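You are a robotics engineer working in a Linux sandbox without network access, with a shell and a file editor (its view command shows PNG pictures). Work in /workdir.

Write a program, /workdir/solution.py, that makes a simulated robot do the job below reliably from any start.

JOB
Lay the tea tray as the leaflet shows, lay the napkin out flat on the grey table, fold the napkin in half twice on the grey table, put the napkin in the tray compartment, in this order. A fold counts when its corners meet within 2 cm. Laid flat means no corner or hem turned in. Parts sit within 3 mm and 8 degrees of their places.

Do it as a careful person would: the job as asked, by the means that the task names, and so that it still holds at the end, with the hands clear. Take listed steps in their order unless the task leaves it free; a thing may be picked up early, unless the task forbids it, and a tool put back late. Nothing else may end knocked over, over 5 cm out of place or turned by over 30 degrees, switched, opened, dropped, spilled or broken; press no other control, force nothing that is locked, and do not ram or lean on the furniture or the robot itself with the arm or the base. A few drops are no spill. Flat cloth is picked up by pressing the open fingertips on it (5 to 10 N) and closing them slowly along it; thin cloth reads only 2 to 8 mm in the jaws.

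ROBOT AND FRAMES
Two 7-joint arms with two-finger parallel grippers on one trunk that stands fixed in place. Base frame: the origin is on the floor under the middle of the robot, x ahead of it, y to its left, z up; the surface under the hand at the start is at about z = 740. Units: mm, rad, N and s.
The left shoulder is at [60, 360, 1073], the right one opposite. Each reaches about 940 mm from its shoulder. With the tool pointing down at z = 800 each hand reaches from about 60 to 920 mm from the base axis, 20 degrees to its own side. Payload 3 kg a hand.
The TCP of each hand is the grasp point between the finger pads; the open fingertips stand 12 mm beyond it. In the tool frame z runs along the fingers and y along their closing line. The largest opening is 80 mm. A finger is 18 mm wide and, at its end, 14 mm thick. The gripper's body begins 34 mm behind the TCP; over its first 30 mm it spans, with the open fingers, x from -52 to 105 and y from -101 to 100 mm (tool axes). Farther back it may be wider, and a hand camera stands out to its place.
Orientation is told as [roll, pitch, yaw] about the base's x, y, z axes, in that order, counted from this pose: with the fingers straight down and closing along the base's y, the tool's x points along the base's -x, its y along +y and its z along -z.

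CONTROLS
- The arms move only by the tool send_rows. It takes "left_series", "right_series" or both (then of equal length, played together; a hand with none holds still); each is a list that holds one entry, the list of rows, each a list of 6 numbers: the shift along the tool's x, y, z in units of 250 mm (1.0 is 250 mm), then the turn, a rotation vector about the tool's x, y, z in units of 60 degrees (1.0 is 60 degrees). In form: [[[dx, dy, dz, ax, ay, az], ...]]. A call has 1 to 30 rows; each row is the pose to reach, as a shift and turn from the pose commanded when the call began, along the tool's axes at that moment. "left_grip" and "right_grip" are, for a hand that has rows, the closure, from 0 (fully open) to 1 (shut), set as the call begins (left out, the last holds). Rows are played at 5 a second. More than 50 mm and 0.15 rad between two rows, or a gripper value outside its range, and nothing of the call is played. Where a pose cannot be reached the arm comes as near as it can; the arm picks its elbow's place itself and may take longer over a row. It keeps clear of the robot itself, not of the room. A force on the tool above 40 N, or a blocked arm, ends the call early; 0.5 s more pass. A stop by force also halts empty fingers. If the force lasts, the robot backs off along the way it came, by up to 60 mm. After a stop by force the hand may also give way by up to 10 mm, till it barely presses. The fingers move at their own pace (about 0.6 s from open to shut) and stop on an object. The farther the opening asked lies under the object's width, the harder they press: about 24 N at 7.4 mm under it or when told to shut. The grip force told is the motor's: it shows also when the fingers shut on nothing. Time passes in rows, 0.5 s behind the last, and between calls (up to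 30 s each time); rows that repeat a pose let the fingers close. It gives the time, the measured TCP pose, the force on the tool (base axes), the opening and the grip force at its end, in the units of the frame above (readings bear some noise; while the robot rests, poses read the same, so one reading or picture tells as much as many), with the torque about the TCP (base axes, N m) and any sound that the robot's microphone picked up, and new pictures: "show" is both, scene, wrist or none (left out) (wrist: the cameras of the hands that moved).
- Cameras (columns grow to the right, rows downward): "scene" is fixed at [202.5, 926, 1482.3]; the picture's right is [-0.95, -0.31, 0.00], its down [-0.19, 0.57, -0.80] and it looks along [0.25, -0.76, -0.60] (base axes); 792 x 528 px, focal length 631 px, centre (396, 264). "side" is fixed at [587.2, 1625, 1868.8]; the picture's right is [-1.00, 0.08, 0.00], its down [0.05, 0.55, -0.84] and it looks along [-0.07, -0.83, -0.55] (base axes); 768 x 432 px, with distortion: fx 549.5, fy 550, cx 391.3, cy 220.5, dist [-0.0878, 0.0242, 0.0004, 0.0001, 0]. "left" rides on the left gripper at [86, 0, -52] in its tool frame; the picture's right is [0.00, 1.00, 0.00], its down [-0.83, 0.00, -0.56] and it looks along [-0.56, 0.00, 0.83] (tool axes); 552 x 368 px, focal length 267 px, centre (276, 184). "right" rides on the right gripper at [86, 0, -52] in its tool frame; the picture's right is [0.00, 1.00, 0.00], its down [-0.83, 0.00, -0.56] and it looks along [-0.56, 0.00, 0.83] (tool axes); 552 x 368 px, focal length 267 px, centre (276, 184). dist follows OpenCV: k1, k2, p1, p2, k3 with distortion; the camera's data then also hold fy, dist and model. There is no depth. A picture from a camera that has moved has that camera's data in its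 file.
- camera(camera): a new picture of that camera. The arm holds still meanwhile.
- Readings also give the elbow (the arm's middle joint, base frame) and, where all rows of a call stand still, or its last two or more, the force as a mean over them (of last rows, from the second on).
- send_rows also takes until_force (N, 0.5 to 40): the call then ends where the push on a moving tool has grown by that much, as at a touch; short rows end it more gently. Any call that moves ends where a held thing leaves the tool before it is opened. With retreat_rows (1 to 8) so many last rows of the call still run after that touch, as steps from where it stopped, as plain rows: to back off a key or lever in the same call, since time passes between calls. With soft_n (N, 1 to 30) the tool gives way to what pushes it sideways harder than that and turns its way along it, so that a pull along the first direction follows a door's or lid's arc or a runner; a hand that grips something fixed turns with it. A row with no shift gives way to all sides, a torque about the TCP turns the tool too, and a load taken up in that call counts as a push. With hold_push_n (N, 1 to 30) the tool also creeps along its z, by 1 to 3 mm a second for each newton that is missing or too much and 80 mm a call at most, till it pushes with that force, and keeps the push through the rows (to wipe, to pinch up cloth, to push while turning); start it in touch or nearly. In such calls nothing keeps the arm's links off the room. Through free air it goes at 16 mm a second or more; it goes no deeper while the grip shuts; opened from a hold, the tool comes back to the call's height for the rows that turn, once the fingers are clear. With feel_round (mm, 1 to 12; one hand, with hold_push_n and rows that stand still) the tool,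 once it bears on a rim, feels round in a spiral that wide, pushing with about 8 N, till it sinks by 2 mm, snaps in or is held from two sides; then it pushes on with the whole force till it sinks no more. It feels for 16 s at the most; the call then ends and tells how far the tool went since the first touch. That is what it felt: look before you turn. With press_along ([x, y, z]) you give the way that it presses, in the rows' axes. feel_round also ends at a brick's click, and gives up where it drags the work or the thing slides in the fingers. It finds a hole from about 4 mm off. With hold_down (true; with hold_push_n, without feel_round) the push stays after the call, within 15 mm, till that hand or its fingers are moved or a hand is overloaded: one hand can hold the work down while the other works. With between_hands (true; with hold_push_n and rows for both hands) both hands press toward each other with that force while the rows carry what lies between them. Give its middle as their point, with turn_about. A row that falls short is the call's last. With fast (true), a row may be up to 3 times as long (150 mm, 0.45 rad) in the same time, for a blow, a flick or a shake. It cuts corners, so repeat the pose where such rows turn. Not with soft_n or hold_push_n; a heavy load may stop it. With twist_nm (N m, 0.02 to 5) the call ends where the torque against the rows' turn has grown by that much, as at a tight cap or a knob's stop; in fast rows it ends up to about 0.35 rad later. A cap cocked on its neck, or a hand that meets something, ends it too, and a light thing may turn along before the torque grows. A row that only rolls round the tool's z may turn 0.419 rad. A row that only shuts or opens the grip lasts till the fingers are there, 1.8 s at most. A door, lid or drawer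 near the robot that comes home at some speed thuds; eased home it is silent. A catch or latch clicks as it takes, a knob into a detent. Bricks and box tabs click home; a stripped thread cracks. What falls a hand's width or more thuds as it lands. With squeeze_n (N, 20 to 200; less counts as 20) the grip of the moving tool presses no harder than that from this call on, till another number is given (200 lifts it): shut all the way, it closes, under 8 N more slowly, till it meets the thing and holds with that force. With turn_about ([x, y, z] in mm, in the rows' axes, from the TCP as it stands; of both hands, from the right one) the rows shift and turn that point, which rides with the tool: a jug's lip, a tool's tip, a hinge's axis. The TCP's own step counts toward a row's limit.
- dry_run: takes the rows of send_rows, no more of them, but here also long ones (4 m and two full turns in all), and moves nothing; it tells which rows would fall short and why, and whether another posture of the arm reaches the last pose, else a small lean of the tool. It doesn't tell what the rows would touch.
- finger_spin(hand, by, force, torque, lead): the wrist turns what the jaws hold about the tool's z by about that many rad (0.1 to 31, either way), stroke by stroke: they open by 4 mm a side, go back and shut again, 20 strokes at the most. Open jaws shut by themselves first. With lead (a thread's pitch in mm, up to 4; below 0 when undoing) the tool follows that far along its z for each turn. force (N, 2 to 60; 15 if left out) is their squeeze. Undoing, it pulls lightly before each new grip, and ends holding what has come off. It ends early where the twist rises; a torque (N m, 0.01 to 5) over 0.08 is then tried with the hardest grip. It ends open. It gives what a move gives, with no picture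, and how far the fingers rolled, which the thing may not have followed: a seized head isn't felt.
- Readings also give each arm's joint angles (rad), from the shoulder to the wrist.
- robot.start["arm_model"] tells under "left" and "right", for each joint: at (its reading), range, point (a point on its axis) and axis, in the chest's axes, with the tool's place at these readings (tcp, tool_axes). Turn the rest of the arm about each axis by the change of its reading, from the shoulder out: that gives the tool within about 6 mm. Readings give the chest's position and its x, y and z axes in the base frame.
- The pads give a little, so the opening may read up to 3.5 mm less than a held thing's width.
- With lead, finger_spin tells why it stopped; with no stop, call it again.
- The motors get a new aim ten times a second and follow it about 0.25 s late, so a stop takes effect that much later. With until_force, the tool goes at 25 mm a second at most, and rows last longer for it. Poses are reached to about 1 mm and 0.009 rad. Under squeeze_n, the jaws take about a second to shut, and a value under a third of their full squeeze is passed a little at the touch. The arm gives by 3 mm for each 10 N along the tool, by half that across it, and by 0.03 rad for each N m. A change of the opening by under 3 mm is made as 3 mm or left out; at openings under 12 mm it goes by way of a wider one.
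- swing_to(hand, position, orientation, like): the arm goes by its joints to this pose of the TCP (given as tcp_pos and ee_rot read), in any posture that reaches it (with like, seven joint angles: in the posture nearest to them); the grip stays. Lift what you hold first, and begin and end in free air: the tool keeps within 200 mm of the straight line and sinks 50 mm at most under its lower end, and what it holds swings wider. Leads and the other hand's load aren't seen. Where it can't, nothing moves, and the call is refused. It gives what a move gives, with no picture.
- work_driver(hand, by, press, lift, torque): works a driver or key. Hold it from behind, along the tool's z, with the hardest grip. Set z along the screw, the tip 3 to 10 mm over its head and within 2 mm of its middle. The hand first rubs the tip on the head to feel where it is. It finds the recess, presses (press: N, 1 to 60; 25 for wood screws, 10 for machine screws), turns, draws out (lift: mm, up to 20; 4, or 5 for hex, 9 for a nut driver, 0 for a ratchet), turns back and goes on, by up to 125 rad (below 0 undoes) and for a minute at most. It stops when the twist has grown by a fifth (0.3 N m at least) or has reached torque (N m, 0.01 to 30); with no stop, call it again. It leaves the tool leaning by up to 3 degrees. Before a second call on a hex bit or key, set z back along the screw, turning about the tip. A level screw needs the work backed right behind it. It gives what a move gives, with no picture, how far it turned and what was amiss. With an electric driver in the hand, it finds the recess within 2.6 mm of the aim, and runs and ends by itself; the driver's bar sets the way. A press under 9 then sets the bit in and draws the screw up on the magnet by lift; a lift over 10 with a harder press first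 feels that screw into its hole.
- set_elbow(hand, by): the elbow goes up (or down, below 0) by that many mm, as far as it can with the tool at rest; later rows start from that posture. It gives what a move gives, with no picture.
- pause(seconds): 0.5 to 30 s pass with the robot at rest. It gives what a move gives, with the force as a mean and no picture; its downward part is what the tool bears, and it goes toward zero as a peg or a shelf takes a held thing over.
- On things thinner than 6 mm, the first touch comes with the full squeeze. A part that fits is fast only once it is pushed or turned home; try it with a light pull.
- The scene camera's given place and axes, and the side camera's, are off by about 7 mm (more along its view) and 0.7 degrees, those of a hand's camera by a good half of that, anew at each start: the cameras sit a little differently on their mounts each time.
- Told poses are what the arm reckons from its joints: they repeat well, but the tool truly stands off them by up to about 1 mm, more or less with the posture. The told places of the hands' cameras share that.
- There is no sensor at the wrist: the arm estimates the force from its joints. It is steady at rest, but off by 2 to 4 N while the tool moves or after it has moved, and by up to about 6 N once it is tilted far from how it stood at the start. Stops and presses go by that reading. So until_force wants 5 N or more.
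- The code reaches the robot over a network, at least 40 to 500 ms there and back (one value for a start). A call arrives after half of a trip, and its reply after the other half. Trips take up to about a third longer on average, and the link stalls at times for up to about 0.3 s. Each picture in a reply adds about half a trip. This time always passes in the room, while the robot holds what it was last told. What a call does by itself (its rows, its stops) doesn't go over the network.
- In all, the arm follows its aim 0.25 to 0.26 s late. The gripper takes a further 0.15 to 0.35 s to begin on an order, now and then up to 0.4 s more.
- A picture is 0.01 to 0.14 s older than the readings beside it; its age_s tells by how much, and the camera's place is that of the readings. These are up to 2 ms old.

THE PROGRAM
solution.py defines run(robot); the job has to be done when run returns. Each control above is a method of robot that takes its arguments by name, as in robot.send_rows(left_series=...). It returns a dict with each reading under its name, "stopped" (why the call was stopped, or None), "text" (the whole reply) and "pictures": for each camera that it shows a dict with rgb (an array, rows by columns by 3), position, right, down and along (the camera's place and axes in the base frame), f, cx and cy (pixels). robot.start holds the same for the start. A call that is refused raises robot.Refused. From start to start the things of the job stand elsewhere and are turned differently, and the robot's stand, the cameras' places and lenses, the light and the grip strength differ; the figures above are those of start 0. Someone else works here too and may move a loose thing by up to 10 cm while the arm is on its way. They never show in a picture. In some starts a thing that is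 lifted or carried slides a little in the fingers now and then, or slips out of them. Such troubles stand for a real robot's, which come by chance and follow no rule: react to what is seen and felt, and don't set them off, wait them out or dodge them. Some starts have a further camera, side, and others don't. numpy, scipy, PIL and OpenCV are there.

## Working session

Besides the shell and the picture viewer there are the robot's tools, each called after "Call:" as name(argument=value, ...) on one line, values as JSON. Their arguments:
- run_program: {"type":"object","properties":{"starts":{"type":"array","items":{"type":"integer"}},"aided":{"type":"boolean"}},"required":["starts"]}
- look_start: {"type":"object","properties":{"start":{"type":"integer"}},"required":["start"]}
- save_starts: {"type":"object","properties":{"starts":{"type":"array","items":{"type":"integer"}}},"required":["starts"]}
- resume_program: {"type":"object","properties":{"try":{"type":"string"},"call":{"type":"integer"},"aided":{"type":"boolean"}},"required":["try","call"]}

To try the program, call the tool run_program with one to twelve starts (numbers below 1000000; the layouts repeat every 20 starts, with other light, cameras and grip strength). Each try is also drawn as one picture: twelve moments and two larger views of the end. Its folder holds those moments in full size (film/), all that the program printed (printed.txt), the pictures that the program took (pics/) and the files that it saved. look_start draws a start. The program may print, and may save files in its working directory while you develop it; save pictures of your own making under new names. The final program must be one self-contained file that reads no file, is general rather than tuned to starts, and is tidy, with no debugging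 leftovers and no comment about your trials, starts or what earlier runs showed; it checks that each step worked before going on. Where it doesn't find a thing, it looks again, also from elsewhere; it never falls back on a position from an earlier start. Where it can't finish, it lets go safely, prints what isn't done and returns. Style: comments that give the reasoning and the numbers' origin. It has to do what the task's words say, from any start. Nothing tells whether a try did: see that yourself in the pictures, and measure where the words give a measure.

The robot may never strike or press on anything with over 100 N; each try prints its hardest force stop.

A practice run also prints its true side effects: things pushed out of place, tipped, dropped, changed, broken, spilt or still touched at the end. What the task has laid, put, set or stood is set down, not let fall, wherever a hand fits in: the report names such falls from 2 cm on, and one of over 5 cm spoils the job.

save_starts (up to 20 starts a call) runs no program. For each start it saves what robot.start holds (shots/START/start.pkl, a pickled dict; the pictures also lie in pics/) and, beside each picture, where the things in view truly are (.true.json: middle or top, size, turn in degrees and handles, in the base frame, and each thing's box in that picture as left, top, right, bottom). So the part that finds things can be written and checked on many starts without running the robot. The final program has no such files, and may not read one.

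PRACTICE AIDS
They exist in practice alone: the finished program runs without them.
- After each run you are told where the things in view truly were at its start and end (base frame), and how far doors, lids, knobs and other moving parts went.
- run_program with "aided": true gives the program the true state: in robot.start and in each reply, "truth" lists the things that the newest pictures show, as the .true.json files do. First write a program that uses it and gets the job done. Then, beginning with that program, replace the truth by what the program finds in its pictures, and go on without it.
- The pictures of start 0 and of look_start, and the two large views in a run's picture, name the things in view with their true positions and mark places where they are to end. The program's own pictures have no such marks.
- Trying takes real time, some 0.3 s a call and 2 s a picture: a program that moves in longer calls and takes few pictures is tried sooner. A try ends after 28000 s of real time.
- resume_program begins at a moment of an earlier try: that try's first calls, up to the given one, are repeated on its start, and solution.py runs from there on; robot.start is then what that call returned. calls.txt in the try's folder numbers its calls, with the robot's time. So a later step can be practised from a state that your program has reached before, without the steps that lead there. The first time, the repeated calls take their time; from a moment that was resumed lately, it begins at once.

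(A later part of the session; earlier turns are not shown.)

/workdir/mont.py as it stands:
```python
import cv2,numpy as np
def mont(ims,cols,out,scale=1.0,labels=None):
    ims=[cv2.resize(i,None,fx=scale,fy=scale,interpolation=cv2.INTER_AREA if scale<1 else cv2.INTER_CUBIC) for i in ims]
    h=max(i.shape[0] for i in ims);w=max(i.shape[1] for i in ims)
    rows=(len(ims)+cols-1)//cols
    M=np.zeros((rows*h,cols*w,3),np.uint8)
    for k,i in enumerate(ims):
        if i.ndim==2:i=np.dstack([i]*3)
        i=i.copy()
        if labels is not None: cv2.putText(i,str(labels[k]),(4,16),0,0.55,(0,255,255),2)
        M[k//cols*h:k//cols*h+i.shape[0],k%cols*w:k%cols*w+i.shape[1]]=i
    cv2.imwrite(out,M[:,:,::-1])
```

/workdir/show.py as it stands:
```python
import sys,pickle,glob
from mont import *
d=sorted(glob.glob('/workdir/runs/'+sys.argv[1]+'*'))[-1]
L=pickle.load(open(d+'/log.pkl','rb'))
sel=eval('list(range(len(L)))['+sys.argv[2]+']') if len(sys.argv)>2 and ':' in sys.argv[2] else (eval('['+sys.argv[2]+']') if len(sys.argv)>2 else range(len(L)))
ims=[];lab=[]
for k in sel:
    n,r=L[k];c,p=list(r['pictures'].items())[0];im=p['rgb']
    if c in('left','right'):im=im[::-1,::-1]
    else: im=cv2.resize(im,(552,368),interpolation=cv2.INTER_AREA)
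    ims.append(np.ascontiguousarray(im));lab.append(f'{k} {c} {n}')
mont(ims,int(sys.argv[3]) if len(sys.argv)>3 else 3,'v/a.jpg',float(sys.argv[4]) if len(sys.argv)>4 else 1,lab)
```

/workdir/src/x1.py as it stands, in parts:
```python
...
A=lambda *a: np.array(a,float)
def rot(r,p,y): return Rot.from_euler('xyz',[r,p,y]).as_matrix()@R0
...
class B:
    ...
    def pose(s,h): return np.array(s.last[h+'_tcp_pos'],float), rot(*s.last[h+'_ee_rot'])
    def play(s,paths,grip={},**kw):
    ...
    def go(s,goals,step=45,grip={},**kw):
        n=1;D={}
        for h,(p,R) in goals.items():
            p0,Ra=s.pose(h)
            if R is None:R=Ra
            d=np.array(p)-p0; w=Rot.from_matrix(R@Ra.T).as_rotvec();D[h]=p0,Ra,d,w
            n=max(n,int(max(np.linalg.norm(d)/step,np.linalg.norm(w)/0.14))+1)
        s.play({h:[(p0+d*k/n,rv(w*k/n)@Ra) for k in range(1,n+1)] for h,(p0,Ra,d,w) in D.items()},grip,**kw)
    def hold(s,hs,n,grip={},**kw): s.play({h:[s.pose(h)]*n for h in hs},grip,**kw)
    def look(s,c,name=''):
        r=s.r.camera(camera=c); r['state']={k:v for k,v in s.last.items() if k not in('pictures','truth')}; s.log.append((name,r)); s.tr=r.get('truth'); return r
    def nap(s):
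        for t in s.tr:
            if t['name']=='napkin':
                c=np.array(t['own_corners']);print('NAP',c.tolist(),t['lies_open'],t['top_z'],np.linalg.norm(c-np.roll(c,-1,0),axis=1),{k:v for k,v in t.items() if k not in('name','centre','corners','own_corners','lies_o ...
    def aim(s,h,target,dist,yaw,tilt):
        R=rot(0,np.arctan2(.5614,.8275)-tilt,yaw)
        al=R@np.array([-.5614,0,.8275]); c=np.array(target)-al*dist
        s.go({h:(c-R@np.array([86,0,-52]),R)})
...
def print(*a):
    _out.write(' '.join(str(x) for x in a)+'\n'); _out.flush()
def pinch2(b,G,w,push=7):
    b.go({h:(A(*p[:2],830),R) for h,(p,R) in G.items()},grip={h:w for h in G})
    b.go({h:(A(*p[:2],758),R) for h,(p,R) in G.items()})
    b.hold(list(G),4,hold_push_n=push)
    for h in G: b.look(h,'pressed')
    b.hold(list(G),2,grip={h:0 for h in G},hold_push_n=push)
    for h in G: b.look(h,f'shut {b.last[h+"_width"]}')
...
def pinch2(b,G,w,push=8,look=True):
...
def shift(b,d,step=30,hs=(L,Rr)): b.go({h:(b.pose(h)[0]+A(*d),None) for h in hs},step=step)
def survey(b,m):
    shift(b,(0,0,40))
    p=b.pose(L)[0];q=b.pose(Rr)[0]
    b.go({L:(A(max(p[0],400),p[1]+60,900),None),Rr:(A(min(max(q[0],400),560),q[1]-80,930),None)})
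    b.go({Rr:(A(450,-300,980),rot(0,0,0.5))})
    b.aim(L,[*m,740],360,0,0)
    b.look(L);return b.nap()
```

Call:
resume_program(try="004_start3", call=29, aided=true)

```text
start 3: the program ran to its end; ended at 83 s after 36 calls; force stops 0; side effects: none; picture: runs/012_start3/film.png
truly, at the start (base frame, mm): tea tray middle [483.0, -212.0, 752.0], turned -173.0 degrees; clay teapot middle [591.0, 406.0, 779.0], turned -15.0 degrees; tea infuser middle [464.0, 343.0, 773.0], turned 162.0 degrees; teapot lid middle [561.0, 522.0, 761.0], turned -18.0 degrees; cup saucer middle [360.0, 383.0, 756.0], turned 175.0 degrees; tea cup middle [359.0, 509.0, 769.0], turned 139.0 degrees; napkin middle [467.0, 115.0, 760.0], its own corners [[383.0, 98.0, 741.0], [424.0, 194.0, 741.0], [499.0, 193.0, 741.0], [505.0, 2.0, 741.0]], 25% lying open; grey table top [585.0, 58.0, 740.0], turned 90.0 degrees; tray compartment top [476.0, -158.0, 748.0], turned -173.0 degrees; leaflet middle [790.0, 18.0, 873.0], turned -89.0 degrees
truly, at the end (base frame, mm): tea tray middle [483.0, -212.0, 752.0], turned -173.0 degrees; clay teapot middle [591.0, 406.0, 779.0], turned -15.0 degrees; tea infuser middle [464.0, 343.0, 773.0], turned 162.0 degrees; teapot lid middle [561.0, 522.0, 761.0], turned -18.0 degrees; cup saucer middle [360.0, 383.0, 756.0], turned 175.0 degrees; tea cup middle [359.0, 509.0, 769.0], turned 139.0 degrees; napkin middle [452.0, 97.0, 744.0], its own corners [[298.0, 254.0, 741.0], [587.0, 223.0, 741.0], [599.0, -21.0, 753.0], [318.0, -50.0, 741.0]], 82% lying open; grey table top [585.0, 58.0, 740.0], turned 90.0 degrees; tray compartment top [476.0, -158.0, 748.0], turned -173.0 degrees; leaflet middle [790.0, 18.0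, 873.0], turned -89.0 degrees; white parts board middle [473.0, 427.0, 744.0], turned -93.0 degrees
```

```bash
cd /workdir; python3 show.py 012 1: 4 0.8; cat runs/012*/out.txt | cut -c1-150 | sed 's/err \[[^]]*\]//' | tail -44; tail -2 runs/012*/calls.txt
```

```text
r [607.   24.7 919.7]  0.004 w 40.3 F [-0.5, -1.8, -0.2] None 43.9 3.8
l [371.6 118.8 800.5]  0.007 w 44.5 F [-1.1, 1.3, 1.4] None 45.3 1.5
r [605.8  25.6 799.6]  0.007 w 44.5 F [-0.2, -1.7, 0.2] None 45.3 1.5
l [371.1 119.3 757.1]  0.003 w 44.5 F [-2.1, 1.6, 0.8] None 46.3 2.1
r [606.2  25.2 757.1]  0.005 w 44.5 F [-0.3, 0.4, 0.1] None 46.3 2.1
l [371.1 119.3 753.5]  0.002 w 44.5 F [-0.3, 0.1, 4.2] None 47.7 4.2
l [371.4 118.9 753.4]  0.002 w 44.5 F [-4.3, 0.2, 12.3] None 49.1 3.9
r [606.7  25.7 753.6]  0.005 w 44.5 F [-1.4, 0.7, 8.5] None 50.8 4.5
l [371.8 119.  753.6]  0.006 w 1.9 F [0.6, 1.6, 5.8] None 53.6 11.9
r [605.4  26.5 753.5]  0.01 w 2.3 F [-1.4, 0.9, 7.4] None 53.6 11.9
l [ 520.8  219.3 1076.5]  0.013 w 1.5 F [-1.0, 0.3, -0.3] None 57.6 14.6
r [ 519.5    1.1 1076.3]  0.004 w 2.3 F [0.8, -1.2, 0.0] None 57.6 14.6
l [ 650.7  223.1 1060.8]  0.007 w 1.5 F [-1.5, 1.7, 0.9] None 59.9 9.9
r [ 650.1   -4.8 1059.8]  0.008 w 2.3 F [1.3, -0.5, -0.1] None 59.9 9.9
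l [ 649.6  226.4 1059.7]  0.007 w 1.5 F [-1.0, 0.4, 0.6] None 60.8 3.1
r [ 649.9   -5.4 1060.2]  0.006 w 2.3 F [0.1, -0.5, 0.5] None 60.8 3.1
l [ 650.3  228.6 1060.3]  0.007 w 1.5 F [-0.8, -0.4, 0.2] None 61.6 3.1
r [ 650.4   -8.6 1060.3]  0.004 w 2.3 F [0.5, -0.7, 0.1] None 61.6 3.1
l [ 649.5  231.9 1059.9]  0.01 w 1.5 F [-0.9, -0.7, 0.7] None 62.4 3.0
r [ 650.1  -11.7 1060.2]  0.003 w 2.3 F [0.9, -1.4, -0.2] None 62.4 3.0
l [ 650.1  234.3 1060.5]  0.008 w 1.5 F [-1.0, -3.2, 0.7] None 63.2 3.1
r [ 649.3  -14.3 1059.6]  0.006 w 2.3 F [0.9, 1.6, -1.4] None 63.2 3.1
l [ 649.5  236.  1060.1]  0.005 w 1.9 F [-0.9, -6.4, 1.6] None 64.1 2.9
r [ 648.9  -16.3 1060.7]  0.005 w 2.3 F [0.1, 5.4, -1.4] None 64.1 2.9
NAP [[621.0, 256.0, 1053.0], [649.0, 217.0, 776.0], [633.0, -39.0, 800.0], [648.0, -43.0, 1061.0]] 0.17 1063.0 [281.1 257.6 261.5 300.3] {}
l [ 629.8  236.  1020.5]  0.005 w 1.9 F [0.7, -5.6, 1.2] None 65.3 3.8
r [ 630.6  -16.4 1020. ]  0.006 w 2.3 F [1.3, 5.5, 1.1] None 65.3 3.8
l [371.2 237.3 770.6]  0.004 w 1.9 F [0.1, -7.7, 2.3] None 68.5 10.8
r [371.7 -16.2 770.2]  0.006 w 2.3 F [0.4, 6.4, 0.9] None 68.5 10.8
l [329.7 237.2 757.4]  0.004 w 1.5 F [1.4, -5.6, 0.4] None 69.5 2.7
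r [329.8 -15.7 757.9]  0.001 w 2.3 F [1.0, 6.0, -0.5] None 69.5 2.7
NAP [[301.0, 257.0, 750.0], [587.0, 223.0, 741.0], [599.0, -21.0, 753.0], [329.0, -43.0, 758.0]] 0.79 771.0 [288.2 244.6 270.9 301.4] {}
l [329.9 237.5 755.8]  0.002 w 1.9 F [-0.2, -5.9, 5.7] None 71.8 5.6
r [329.9 -15.9 754.7]  0.004 w 2.3 F [-0.3, 4.9, 7.2] None 73.4 6.3
l [330.8 236.  757. ]  0.008 w 44.5 F [-0.1, 0.3, 1.0] None 76.5 10.4
r [330.5 -13.8 756.2]  0.008 w 44.1 F [0.2, -1.6, 0.7] None 76.5 10.4
NAP [[298.0, 254.0, 741.0], [587.0, 223.0, 741.0], [599.0, -21.0, 753.0], [318.0, -50.0, 741.0]] 0.82 771.0 [290.7 244.6 282.7 304.7] {}
l [329.  239.  794.1]  0.02 w 44.5 F [-0.5, 1.5, 0.2] None 77.9 2.3
r [328.9 -18.6 791.5]  0.02 w 44.1 F [0.4, -1.4, 0.4] None 77.9 2.3
l [399.4 298.2 901. ]  0.003 w 44.5 F [-2.0, 0.4, -1.4] None 79.3 1.5
r [400.3 -99.  929.5]  0.003 w 44.1 F [0.4, -0.9, 1.1] None 79.3 1.5
r [ 449.7 -299.5  981.4]  0.004 w 44.1 F [1.0, 0.8, -0.3] None 81.0 1.3
l [ 500.7  108.7 1009. ]  0.011 w 44.5 F [-1.2, 3.2, 1.6] None 83.0 1.1
NAP [[298.0, 254.0, 741.0], [587.0, 223.0, 741.0], [599.0, -21.0, 753.0], [318.0, -50.0, 741.0]] 0.82 771.0 [290.7 244.6 282.7 304.7] {}
64 83.0 s send_rows
65 83.1 s camera
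```

View /workdir/v/a.jpg

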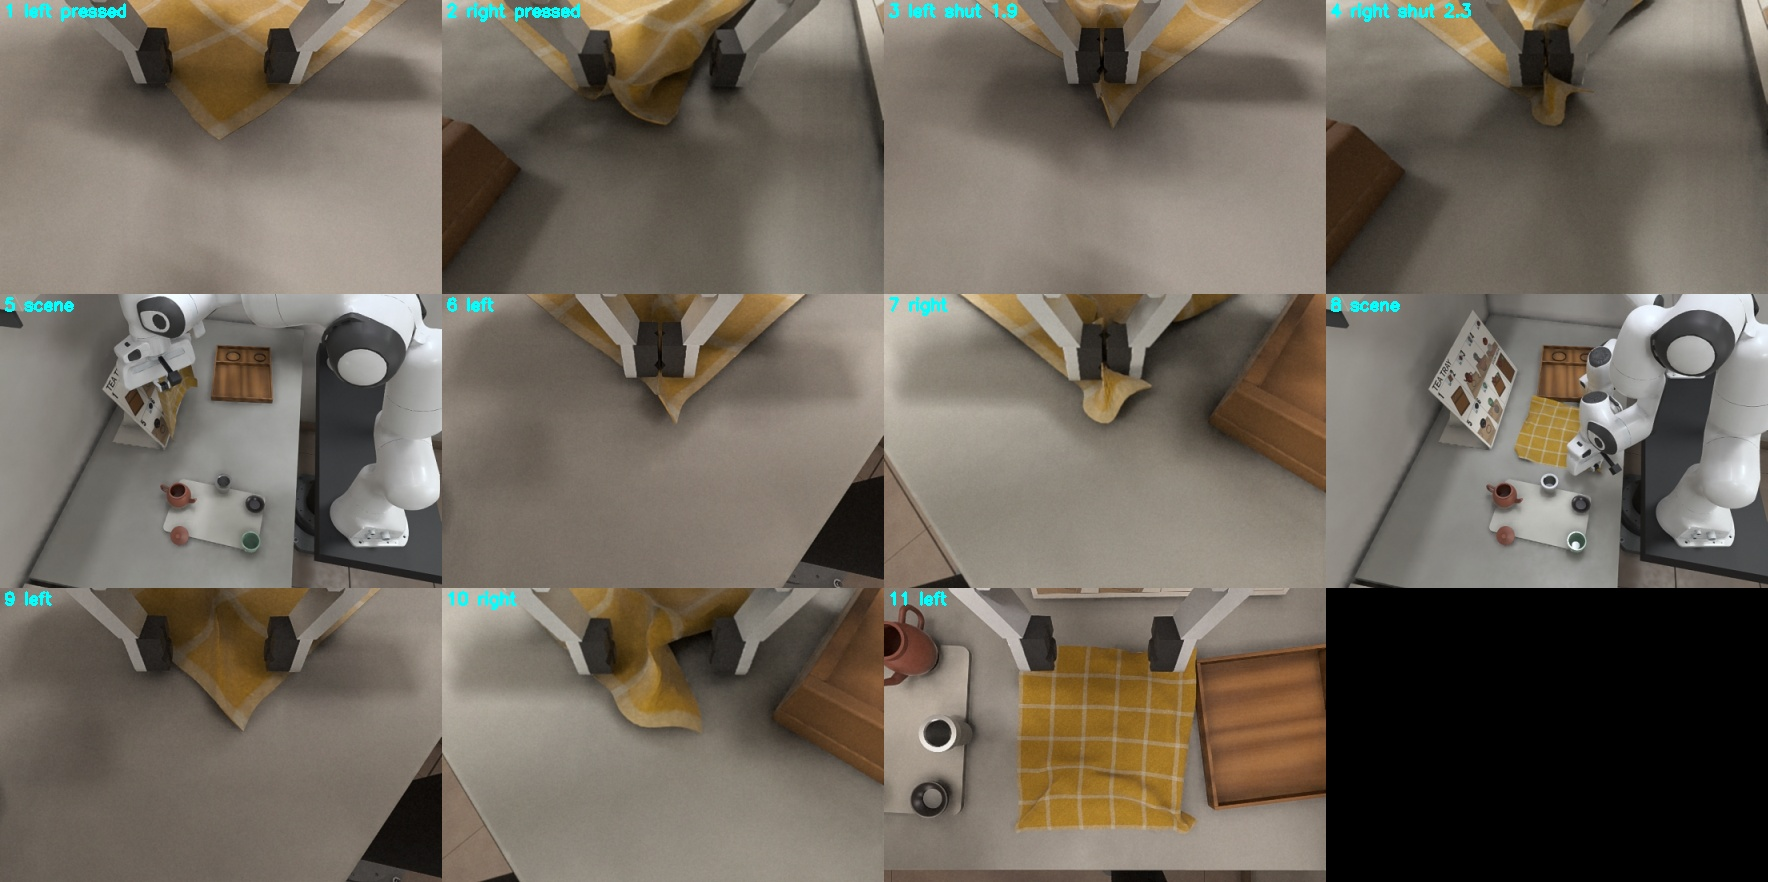

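```bash
cd /workdir; cat src/x1.py - > solution.py <<'E'
def main(b):
    b.hold([L],1,grip={L:80})
    b.aim(L,[500,100,740],330,0,0); b.look(L)
    b.aim(L,[590,220,740],170,0,0.3); b.look(L)
    b.aim(L,[590,220,740],170,-1.3,0.9); b.look(L)
    b.aim(L,[590,-20,740],170,0,0.3); b.look(L)
E
```

```text
(no output)
```

Call:
resume_program(try="012_start3", call=64, aided=true)

```text
start 3: the program ran to its end; ended at 94 s after 9 calls; force stops 0; side effects: none; picture: runs/013_start3/film.png
truly, at the start (base frame, mm): tea tray middle [483.0, -212.0, 752.0], turned -173.0 degrees; clay teapot middle [591.0, 406.0, 779.0], turned -15.0 degrees; tea infuser middle [464.0, 343.0, 773.0], turned 162.0 degrees; teapot lid middle [561.0, 522.0, 761.0], turned -18.0 degrees; cup saucer middle [360.0, 383.0, 756.0], turned 175.0 degrees; tea cup middle [359.0, 509.0, 769.0], turned 139.0 degrees; napkin middle [467.0, 115.0, 760.0], its own corners [[383.0, 98.0, 741.0], [424.0, 194.0, 741.0], [499.0, 193.0, 741.0], [505.0, 2.0, 741.0]], 25% lying open; grey table top [585.0, 58.0, 740.0], turned 90.0 degrees; tray compartment top [476.0, -158.0, 748.0], turned -173.0 degrees; leaflet middle [790.0, 18.0, 873.0], turned -89.0 degrees
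truly, at the end (base frame, mm): tea tray middle [483.0, -212.0, 752.0], turned -173.0 degrees; clay teapot middle [591.0, 406.0, 779.0], turned -15.0 degrees; tea infuser middle [464.0, 343.0, 773.0], turned 162.0 degrees; teapot lid middle [561.0, 522.0, 761.0], turned -18.0 degrees; cup saucer middle [360.0, 383.0, 756.0], turned 175.0 degrees; tea cup middle [359.0, 509.0, 769.0], turned 139.0 degrees; napkin middle [452.0, 97.0, 744.0], its own corners [[298.0, 254.0, 741.0], [587.0, 223.0, 741.0], [599.0, -21.0, 753.0], [318.0, -50.0, 741.0]], 82% lying open; grey table top [585.0, 58.0, 740.0], turned 90.0 degrees; tray compartment top [476.0, -158.0, 748.0], turned -173.0 degrees; leaflet middle [790.0, 18.0, 873.0], turned -89.0 degrees
```

```bash
cd /workdir; python3 show.py 013 0: 2 1.4
```

```text
(no output)
```

View /workdir/v/a.jpg

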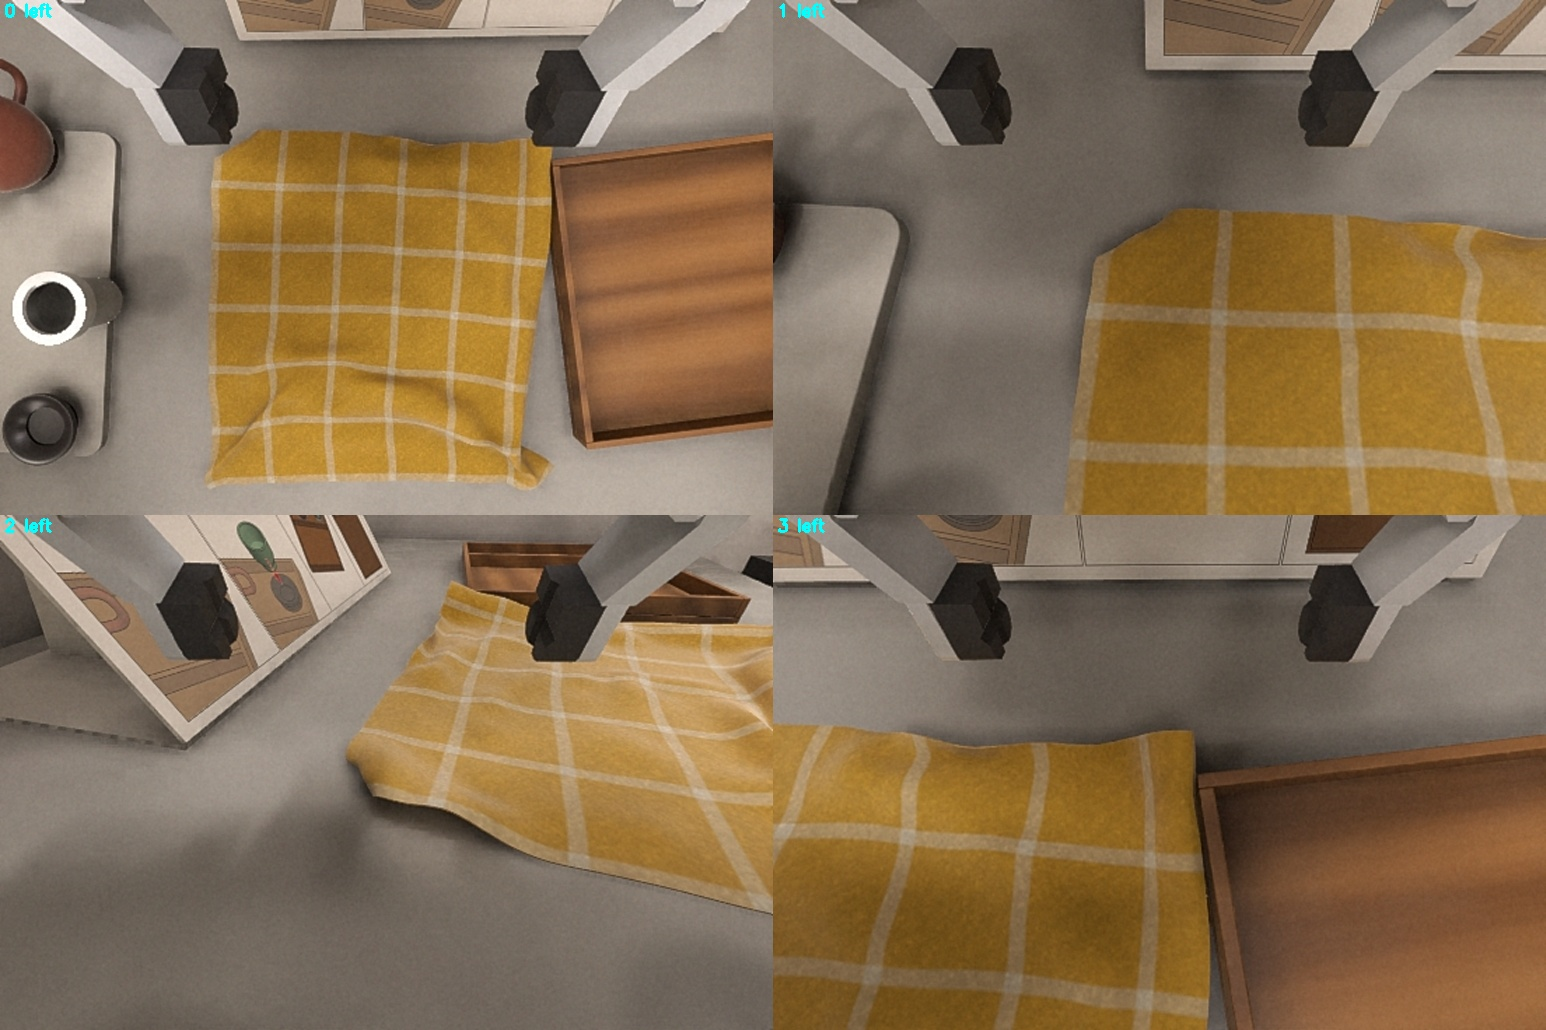

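```bash
cd /workdir
cat src/x1.py - > solution.py <<'E'
def main(b):
    b.look('scene'); c=b.nap()
    RL,RR=rot(0,0.2,-90*D),rot(0,0.,90*D); y=120
    G={L:(A(334,241),RL),Rr:(A(340,-22),RR)}
    b.go({L:(A(380,241,900),RL),Rr:(A(380,-22,900),RR)})
    if not pinch2(b,G,40): return
    b.go({L:(A(560,y+125,1080),RL),Rr:(A(560,y-125,1080),RR)},step=30)
    for d in range(134,150,3):
        b.go({L:(A(650,y+d,1060),RL),Rr:(A(650,y-d,1060),RR)},step=30)
        if b.last['right_force'][1]-b.last['left_force'][1]>4: break
    b.look('scene');b.nap();b.look(L);b.look(Rr)
    d-=3
    b.go({L:(A(345,y+d,785),RL),Rr:(A(345,y-d,785),RR)},step=48)
    b.go({L:(A(320,y+d,780),RL),Rr:(A(320,y-d,780),RR)},step=30)
    b.go({L:(A(340,y+d,757),RL),Rr:(A(340,y-d,757),RR)},step=15)
    b.look(L);b.look(Rr);b.look('scene');b.nap()
    b.hold([L,Rr],2,grip={L:20,Rr:20})
    shift(b,(0,0,40))
    b.look(L);b.look(Rr);c=b.nap()
    b.go({L:(A(c[0,0]+4,c[0,1]-10,790),RL),Rr:(A(c[3,0]+4,c[3,1]+10,790),RR)},grip={L:0,Rr:0})
    shift(b,(0,0,-34))
    for h in (L,Rr): b.hold([h],4,hold_push_n=6)
    b.go({L:(b.pose(L)[0]+A(-35,5,0),None),Rr:(b.pose(Rr)[0]+A(-35,-5,0),None)},step=6,hold_push_n=6)
    b.look(L);b.look(Rr);c=b.nap()
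    shift(b,(0,0,15))
    b.hold([L],1,grip={L:80})
    survey(b,(500,y))
E
```

```text
(no output)
```

Call:
resume_program(try="012_start3", call=64, aided=true)

```text
start 3: the program ran to its end; ended at 138 s after 46 calls; force stops 0; side effects: none; picture: runs/014_start3/film.png
truly, at the start (base frame, mm): tea tray middle [483.0, -212.0, 752.0], turned -173.0 degrees; clay teapot middle [591.0, 406.0, 779.0], turned -15.0 degrees; tea infuser middle [464.0, 343.0, 773.0], turned 162.0 degrees; teapot lid middle [561.0, 522.0, 761.0], turned -18.0 degrees; cup saucer middle [360.0, 383.0, 756.0], turned 175.0 degrees; tea cup middle [359.0, 509.0, 769.0], turned 139.0 degrees; napkin middle [467.0, 115.0, 760.0], its own corners [[383.0, 98.0, 741.0], [424.0, 194.0, 741.0], [499.0, 193.0, 741.0], [505.0, 2.0, 741.0]], 25% lying open; grey table top [585.0, 58.0, 740.0], turned 90.0 degrees; tray compartment top [476.0, -158.0, 748.0], turned -173.0 degrees; leaflet middle [790.0, 18.0, 873.0], turned -89.0 degrees
truly, at the end (base frame, mm): tea tray middle [483.0, -212.0, 752.0], turned -173.0 degrees; clay teapot middle [591.0, 406.0, 779.0], turned -15.0 degrees; tea infuser middle [464.0, 343.0, 773.0], turned 162.0 degrees; teapot lid middle [561.0, 522.0, 761.0], turned -18.0 degrees; cup saucer middle [360.0, 383.0, 756.0], turned 175.0 degrees; tea cup middle [359.0, 509.0, 769.0], turned 139.0 degrees; napkin middle [418.0, 112.0, 743.0], its own corners [[275.0, 274.0, 741.0], [557.0, 253.0, 740.0], [572.0, 4.0, 746.0], [283.0, -48.0, 747.0]], 85% lying open; grey table top [585.0, 58.0, 740.0], turned 90.0 degrees; tray compartment top [476.0, -158.0, 748.0], turned -173.0 degrees; white parts board middle [473.0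, 427.0, 744.0], turned -93.0 degrees
```

```bash
cd /workdir; python3 show.py 014 1: 4 0.8; cat runs/014*/out.txt | cut -c1-150 | sed 's/err \[[^]]*\]//' | tail -38; tail -1 runs/014*/calls.txt
```

```text
l [ 650.2  259.6 1060. ]  0.006 w 2.7 F [-1.0, 0.3, 0.8] None 107.4 2.1
r [ 649.9  -19.6 1059. ]  0.005 w 3.4 F [0.0, -0.3, 0.0] None 107.4 2.2
l [ 649.6  263.3 1059.9]  0.006 w 2.7 F [-1.7, -0.8, -0.1] None 108.2 2.5
r [ 650.1  -22.1 1060.4]  0.003 w 3.4 F [-0.2, 1.8, -0.7] None 108.2 2.5
l [ 650.1  265.  1059.9]  0.002 w 2.7 F [-0.8, -3.8, -0.7] None 109.0 2.7
r [ 649.4  -25.7 1060.4]  0.006 w 3.4 F [-0.2, 3.2, -0.8] None 109.0 2.7
NAP [[640.0, 277.0, 1041.0], [631.0, 245.0, 802.0], [635.0, -10.0, 793.0], [641.0, -44.0, 1038.0]] 0.09 1062.0 [241.3 255.2 247.4 321. ] {}
l [345.9 264.3 784.2]  0.004 w 2.7 F [0.7, 0.1, 0.4] None 112.2 11.0
r [345.7 -25.  785.1]  0.005 w 3.4 F [0.7, 0.5, 0.7] None 112.2 11.0
l [320.4 263.4 779.8]  0.004 w 2.7 F [-0.8, 2.5, 0.1] None 113.0 2.9
r [320.3 -22.5 780.4]  0.004 w 3.4 F [0.8, 0.2, 0.5] None 113.0 2.9
l [339.8 263.1 757.7]  0.002 w 3.0 F [-3.6, -0.5, 6.6] None 114.2 5.3
r [339.5 -23.2 756.5]  0.005 w 3.4 F [0.8, 1.9, 1.5] None 114.2 5.3
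NAP [[327.0, 275.0, 742.0], [557.0, 253.0, 740.0], [572.0, 4.0, 745.0], [331.0, -44.0, 744.0]] 0.71 759.0 [231.1 249.5 245.7 319. ] {}
l [339.6 262.4 758.2]  0.001 w 19.8 F [-1.6, 1.4, 1.0] None 121.5 18.0
r [339.3 -23.5 756.7]  0.009 w 20.1 F [1.8, -0.1, 1.4] None 121.5 18.0
l [340.1 263.3 796.5]  0.002 w 19.8 F [-1.2, 1.3, -0.1] None 122.5 3.6
r [339.9 -23.7 796.8]  0.0 w 20.1 F [0.0, -1.2, -1.4] None 122.5 3.6
NAP [[312.0, 269.0, 741.0], [557.0, 253.0, 740.0], [572.0, 4.0, 746.0], [315.0, -43.0, 750.0]] 0.73 764.0 [245.5 249.5 261.3 312.1] {}
l [315.6 259.  789.9]  0.001 w 0.0 F [0.4, 0.2, -0.3] None 124.3 1.3
r [318.5 -32.9 790.1]  0.006 w 0.0 F [0.5, -1.7, 0.2] None 124.3 1.3
l [315.3 258.2 756.3]  0.002 w 0.0 F [-0.5, 0.9, 2.5] None 125.3 1.9
r [318.2 -32.5 756. ]  0.0 w 0.0 F [0.3, -0.6, 0.4] None 125.3 1.9
l [315.4 259.  754.8]  0.001 w 0.0 F [-5.3, 3.6, 20.3] None 126.7 4.1
r [318.8 -32.6 753.7]  0.001 w 0.0 F [0.4, -0.5, 3.2] None 128.1 3.9
l [280.5 263.7 754.9]  0.003 w 0.0 F [0.2, 2.4, 5.2] None 130.0 5.3
r [284.6 -37.1 753.5]  0.004 w 0.0 F [1.3, -0.1, 5.3] None 130.0 5.3
NAP [[276.0, 275.0, 743.0], [557.0, 253.0, 740.0], [572.0, 4.0, 746.0], [282.0, -49.0, 740.0]] 0.84 758.0 [281.9 249.5 294.9 324.1] {}
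l [280.4 264.5 769.4]  0.002 w 0.0 F [0.2, 1.4, -1.1] None 131.3 3.5
r [283.6 -38.2 766. ]  0.005 w 0.0 F [1.0, -2.0, -0.2] None 131.3 3.5
l [280.5 264.5 769.4]  0.0 w 79.8 F [0.1, 1.3, -1.0] None 133.0 2.7
l [280.6 264.5 787.8]  0.0 w 79.8 F [-2.1, 1.2, 0.3] None 134.0 1.7
r [284.4 -38.2 806. ]  0.001 w 0.0 F [0.8, -0.1, 0.7] None 134.0 1.7
l [282.2 264.9 789.7]  0.0 w 79.8 F [-1.3, 1.8, -1.1] None 134.8 1.5
r [305.8 -54.  831.5]  0.002 w 0.0 F [-0.2, -0.4, 1.0] None 134.8 1.5
r [ 450.8 -299.6  981.1]  0.007 w 0.0 F [0.1, -0.4, 0.6] None 137.2 3.5
l [282.3 264.7 789.8]  1.61 w 79.8 F [-1.1, 0.9, 0.2] None 138.1 2.0
NAP [[275.0, 274.0, 741.0], [557.0, 253.0, 740.0], [572.0, 4.0, 746.0], [283.0, -48.0, 747.0]] 0.85 759.0 [282.8 249.5 293.6 322.2] {}
110 138.2 s camera
```

View /workdir/v/a.jpg

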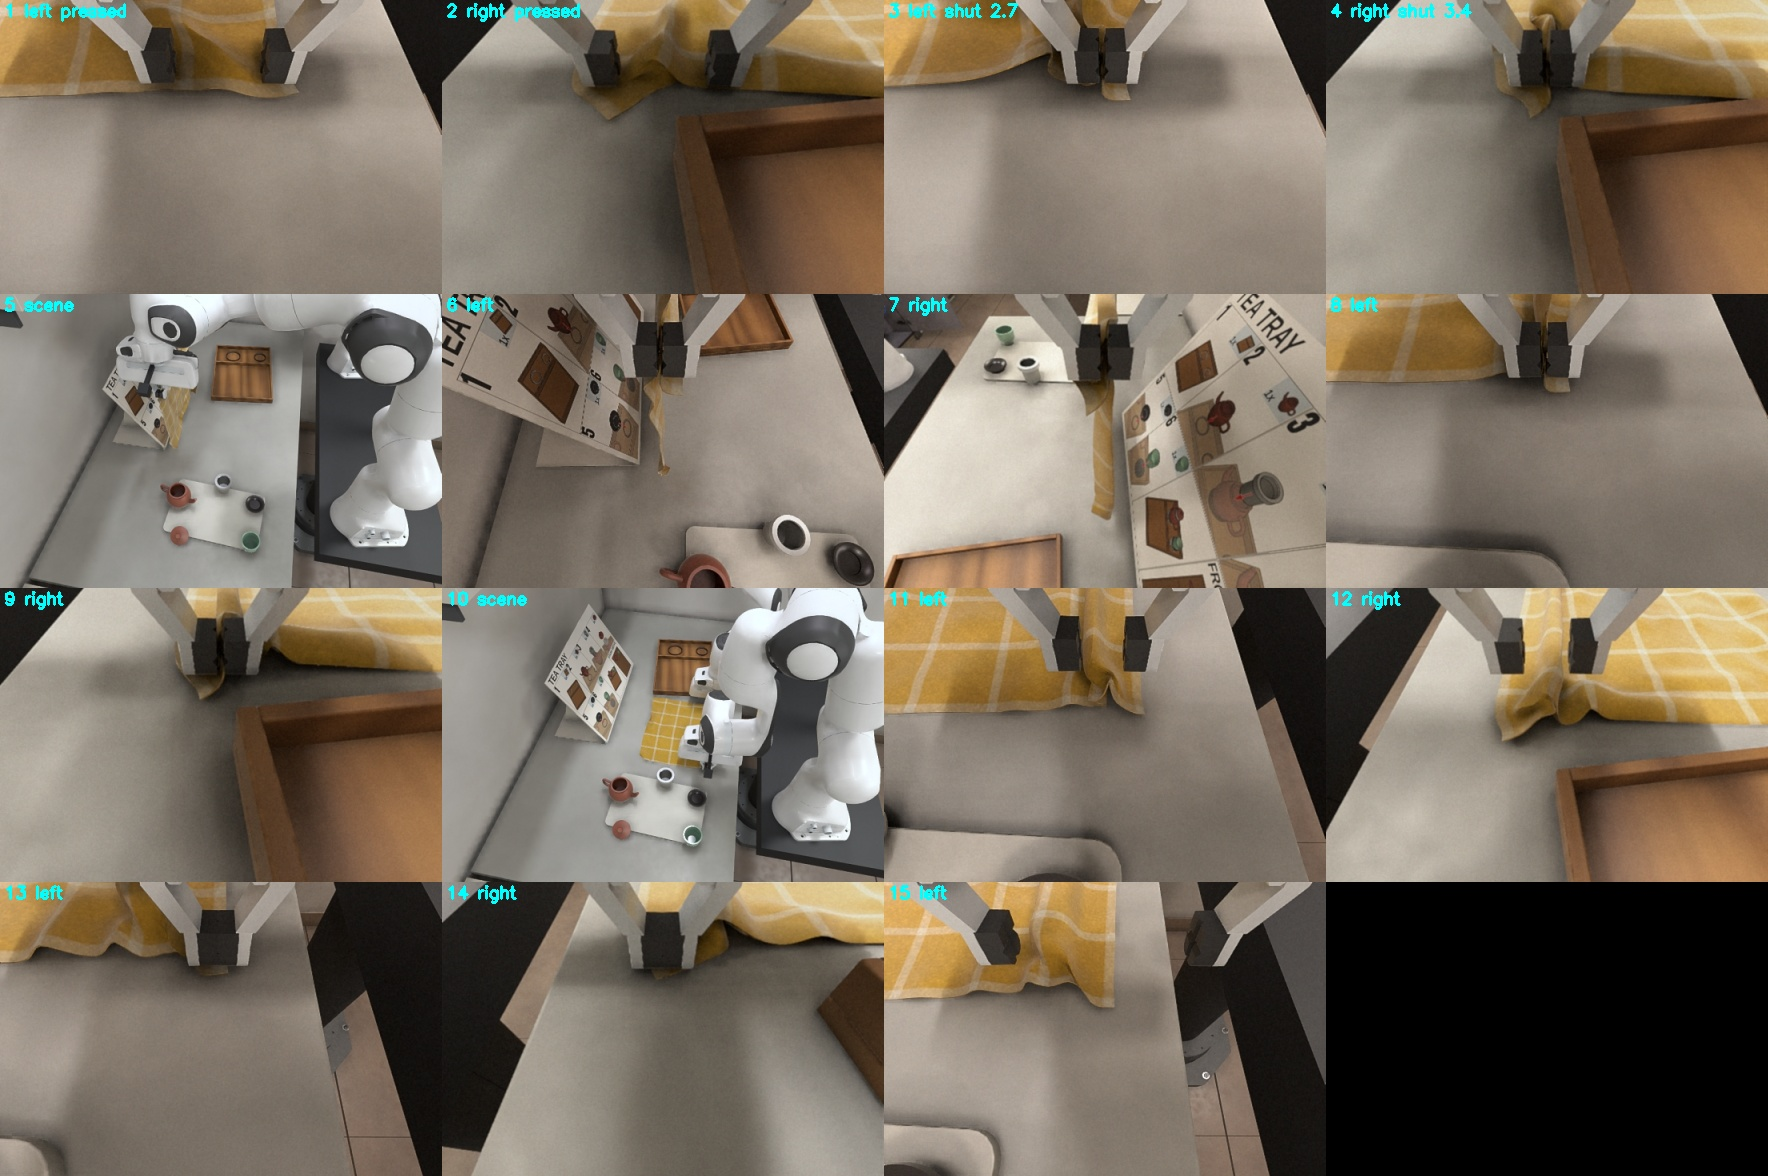

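```bash
cd /workdir; cat src/x1.py - > solution.py <<'E'
def main(b):
    print(b.last['text'])
    b.last=b.r.swing_to(hand=L,position=[500,240,900],orientation=[0,0,-90*D]); print(b.last['text'])
    b.aim(L,[470,110,740],330,0,0); b.look(L); c=b.nap()
    R=rot(0,0,-90*D)
    G={L:(A(480,262),R)}
    b.go({L:(A(480,262,900),R)})
    pinch2(b,G,40,look=False)
    b.go({L:(A(500,220,950),R)},step=30)
    b.hold([Rr],1,grip={Rr:80})
    b.look('scene');c=b.nap()
    b.look(L)
    for k in range(2):
        b.aim(Rr,c[1],200,(30+60*k)*D,1.1); b.look(Rr)
    p=b.pose(L)[0]
    b.play({L:[(p+A(0,0,z),R) for z in (60,60,-20,-20,60,60,-20,-20,0,0)]},fast=True)
    b.look(Rr);c=b.nap()
E
```

```text
(no output)
```

Call:
resume_program(try="014_start3", call=109, aided=true)

```text
start 3: the program ran to its end; ended at 170 s after 21 calls; force stops 1, the hardest at 40 N; side effects: te napkin is still touched; picture: runs/015_start3/film.png
truly, at the start (base frame, mm): tea tray middle [483.0, -212.0, 752.0], turned -173.0 degrees; clay teapot middle [591.0, 406.0, 779.0], turned -15.0 degrees; tea infuser middle [464.0, 343.0, 773.0], turned 162.0 degrees; teapot lid middle [561.0, 522.0, 761.0], turned -18.0 degrees; cup saucer middle [360.0, 383.0, 756.0], turned 175.0 degrees; tea cup middle [359.0, 509.0, 769.0], turned 139.0 degrees; napkin middle [467.0, 115.0, 760.0], its own corners [[383.0, 98.0, 741.0], [424.0, 194.0, 741.0], [499.0, 193.0, 741.0], [505.0, 2.0, 741.0]], 25% lying open; grey table top [585.0, 58.0, 740.0], turned 90.0 degrees; tray compartment top [476.0, -158.0, 748.0], turned -173.0 degrees; leaflet middle [790.0, 18.0, 873.0], turned -89.0 degrees
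truly, at the end (base frame, mm): tea tray middle [483.0, -212.0, 752.0], turned -173.0 degrees; clay teapot middle [591.0, 406.0, 779.0], turned -15.0 degrees; tea infuser middle [464.0, 343.0, 773.0], turned 162.0 degrees; teapot lid middle [561.0, 522.0, 761.0], turned -18.0 degrees; cup saucer middle [360.0, 383.0, 756.0], turned 175.0 degrees; tea cup middle [359.0, 509.0, 769.0], turned 139.0 degrees; napkin middle [478.0, 173.0, 794.0], its own corners [[574.0, 255.0, 746.0], [518.0, 226.0, 868.0], [554.0, 181.0, 743.0], [333.0, 90.0, 748.0]], 29% lying open; grey table top [585.0, 58.0, 740.0], turned 90.0 degrees; tray compartment top [476.0, -158.0, 748.0], turned -173.0 degrees; white parts board middle [473.0, 427.0, 744.0], turned -93.0 degrees; leaflet middle [790.0, 18.0, 873.0], turned -89.0 degrees
```

```bash
cd /workdir; python3 show.py 015 0,2,3,4,5,6 3 1.1; grep -E "NAP|left_joint|reach|clock|^[lr] " runs/015*/out.txt | cut -c1-190
```

```text
clock: 138.1
left_joint angles: [0.044, 0.033, 0.223, 3.035, -1.011, 0.239, -0.3]
left hand out of reach, approached as far as the arm can: row 1 (row 1: the arm would meet the robot's body; short by 31.0 mm and 0.14 rad)
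clock: 140.2
left_joint angles: [-0.009, 0.033, 0.272, 2.541, -0.021, 0.571, -1.288]
l [512.1 110.  979.1] err [0.1 0.  0.4] 0.003 w 79.8 F [-0.5, 2.0, 0.1] None 143.3 2.2
NAP [[275.0, 274.0, 741.0], [557.0, 253.0, 740.0], [572.0, 4.0, 746.0], [283.0, -48.0, 747.0]] 0.85 759.0 [282.8 249.5 293.6 322.2] {}
l [479.7 261.7 900.6] err [-0.3 -0.3  0.6] 0.008 w 79.8 F [-0.2, 0.5, 0.7] None 146.5 3.1
l [479.8 261.9 799.8] err [-0.2 -0.1 -0.2] 0.004 w 39.9 F [-2.3, 1.0, 2.3] None 147.7 1.2
l [480.3 262.4 756.9] err [ 0.3  0.4 -0.1] 0.006 w 39.9 F [-0.7, 0.3, 2.6] None 148.6 1.1
l [480.4 262.1 753.5] err [ 0.1 -0.3 -3.4] 0.002 w 39.9 F [-1.8, 1.0, 4.9] None 150.0 3.0
l [480.5 262.3 753.5] err [0.1 0.2 0. ] 0.0 w 39.9 F [-1.2, -0.1, 6.5] None 151.4 3.8
l [480.7 262.3 753.5] err [0.2 0.  0. ] 0.0 w 39.9 F [-0.7, 0.6, 7.5] None 152.8 2.6
l [480.9 262.  753.5] err [ 0.2 -0.3  0. ] 0.006 w 2.3 F [-2.0, 0.9, 7.7] None 158.6 9.5
l [499.7 219.8 946.3] err [-0.3 -0.2 -3.7] 0.003 w 2.3 F [-0.1, 1.1, 1.2] None 160.9 4.4
r [ 450.4 -299.1  981.2] err [-0.2  0.   0.1] 0.0 w 80.2 F [0.2, -0.4, 0.7] None 162.5 2.4
NAP [[519.0, 288.0, 742.0], [510.0, 225.0, 871.0], [583.0, 84.0, 741.0], [303.0, 55.0, 748.0]] 0.41 946.0 [143.8 205.2 281.6 317.8] {}
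r [442.5 110.4 962.1] err [ -0.1 -75.7   4.4] 0.082 w 80.2 F [-0.2, 0.9, -0.5] None 165.7 4.7
r [511.2 146.7 958.3] err [ 1.2 -0.5  0.6] 0.015 w 80.2 F [-1.8, -2.3, 1.1] None 168.1 4.0
l [499.  221.5 944.1] err [-1.2  0.4 -2.3] 0.01 w 2.3 F [-0.7, 2.5, -3.2] stopped in row 6 (right hand): the force on the tool passed its limit at 40 N (the readings are from after the stop)
NAP [[574.0, 254.0, 747.0], [516.0, 226.0, 868.0], [554.0, 181.0, 743.0], [333.0, 90.0, 748.0]] 0.29 945.0 [137.1 138.2 239.1 291.5] {}
```

View /workdir/v/a.jpg

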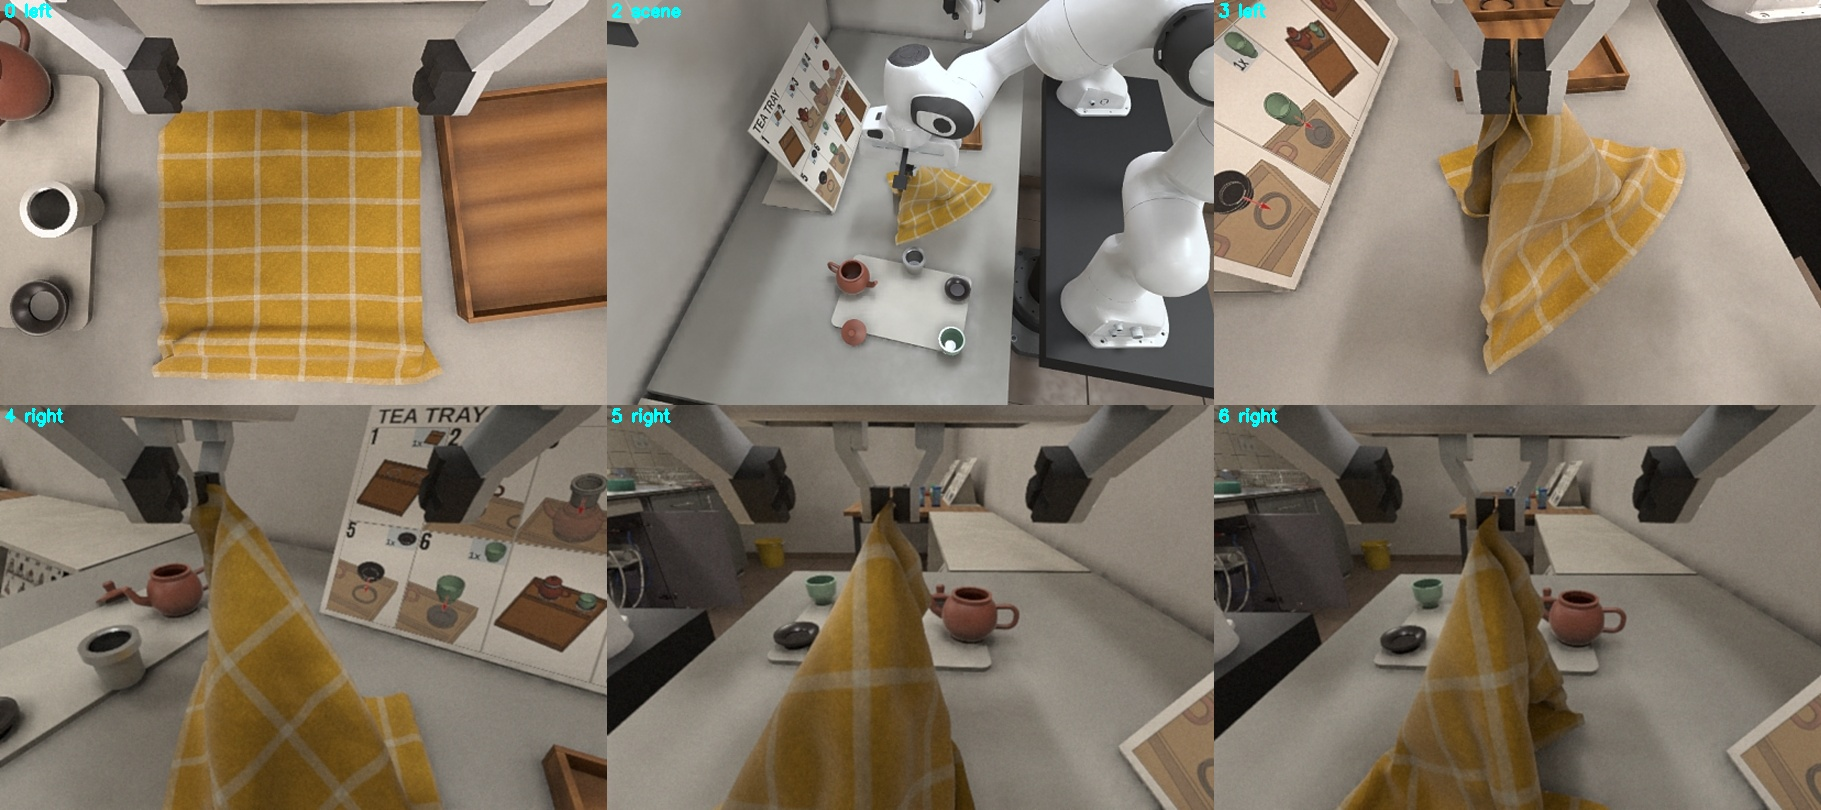

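```bash
cd /workdir
cat src/x1.py - > solution.py <<'E'
def main(b):
    T={t['name']:t for t in b.tr}
    def cam(h,c,yaw,tilt):
        R=rot(0,np.arctan2(.5614,.8275)-tilt,yaw); return (A(*c)-R@A(86,0,-52),R)
    b.go({L:cam(L,(480,430,1130),0,0),Rr:cam(Rr,(480,-330,1130),0,0)}); b.look(L,'s');b.look(Rr,'s');b.look('scene')
    b.go({L:cam(L,(480,100,1130),0,0),Rr:cam(Rr,(400,-450,1080),0.9,0.45)}); b.look(L,'s');b.look(Rr,'s')
    t=T['tea tray']['centre'];n=T['napkin']['centre']
    b.aim(L,[n[0],n[1],745],230,0,0); b.look(L,'nap')
    b.aim(L,[n[0],n[1],745],260,-1.5,0.5); b.look(L,'nap2')
    b.aim(L,[480,420,750],300,-1.2,0.4); b.look(L,'p')
    b.aim(L,[480,420,750],300,1.2,0.4); b.look(L,'p')
    for name in ('clay teapot','tea infuser','teapot lid','cup saucer','tea cup'):
        c=T[name]['centre']
        b.aim(L,[max(c[0],380),c[1],c[2]],210,0,0.0 if c[0]<540 else 0.3); b.look(L,name)
    for yaw in (0,1.3,2.6):
        b.aim(Rr,t,320,yaw,0.15 if yaw==0 else 0.35); b.look(Rr,'t')
    b.aim(Rr,[n[0],n[1],745],260,1.3,0.5); b.look(Rr,'nap3')
E
```

```text
(no output)
```

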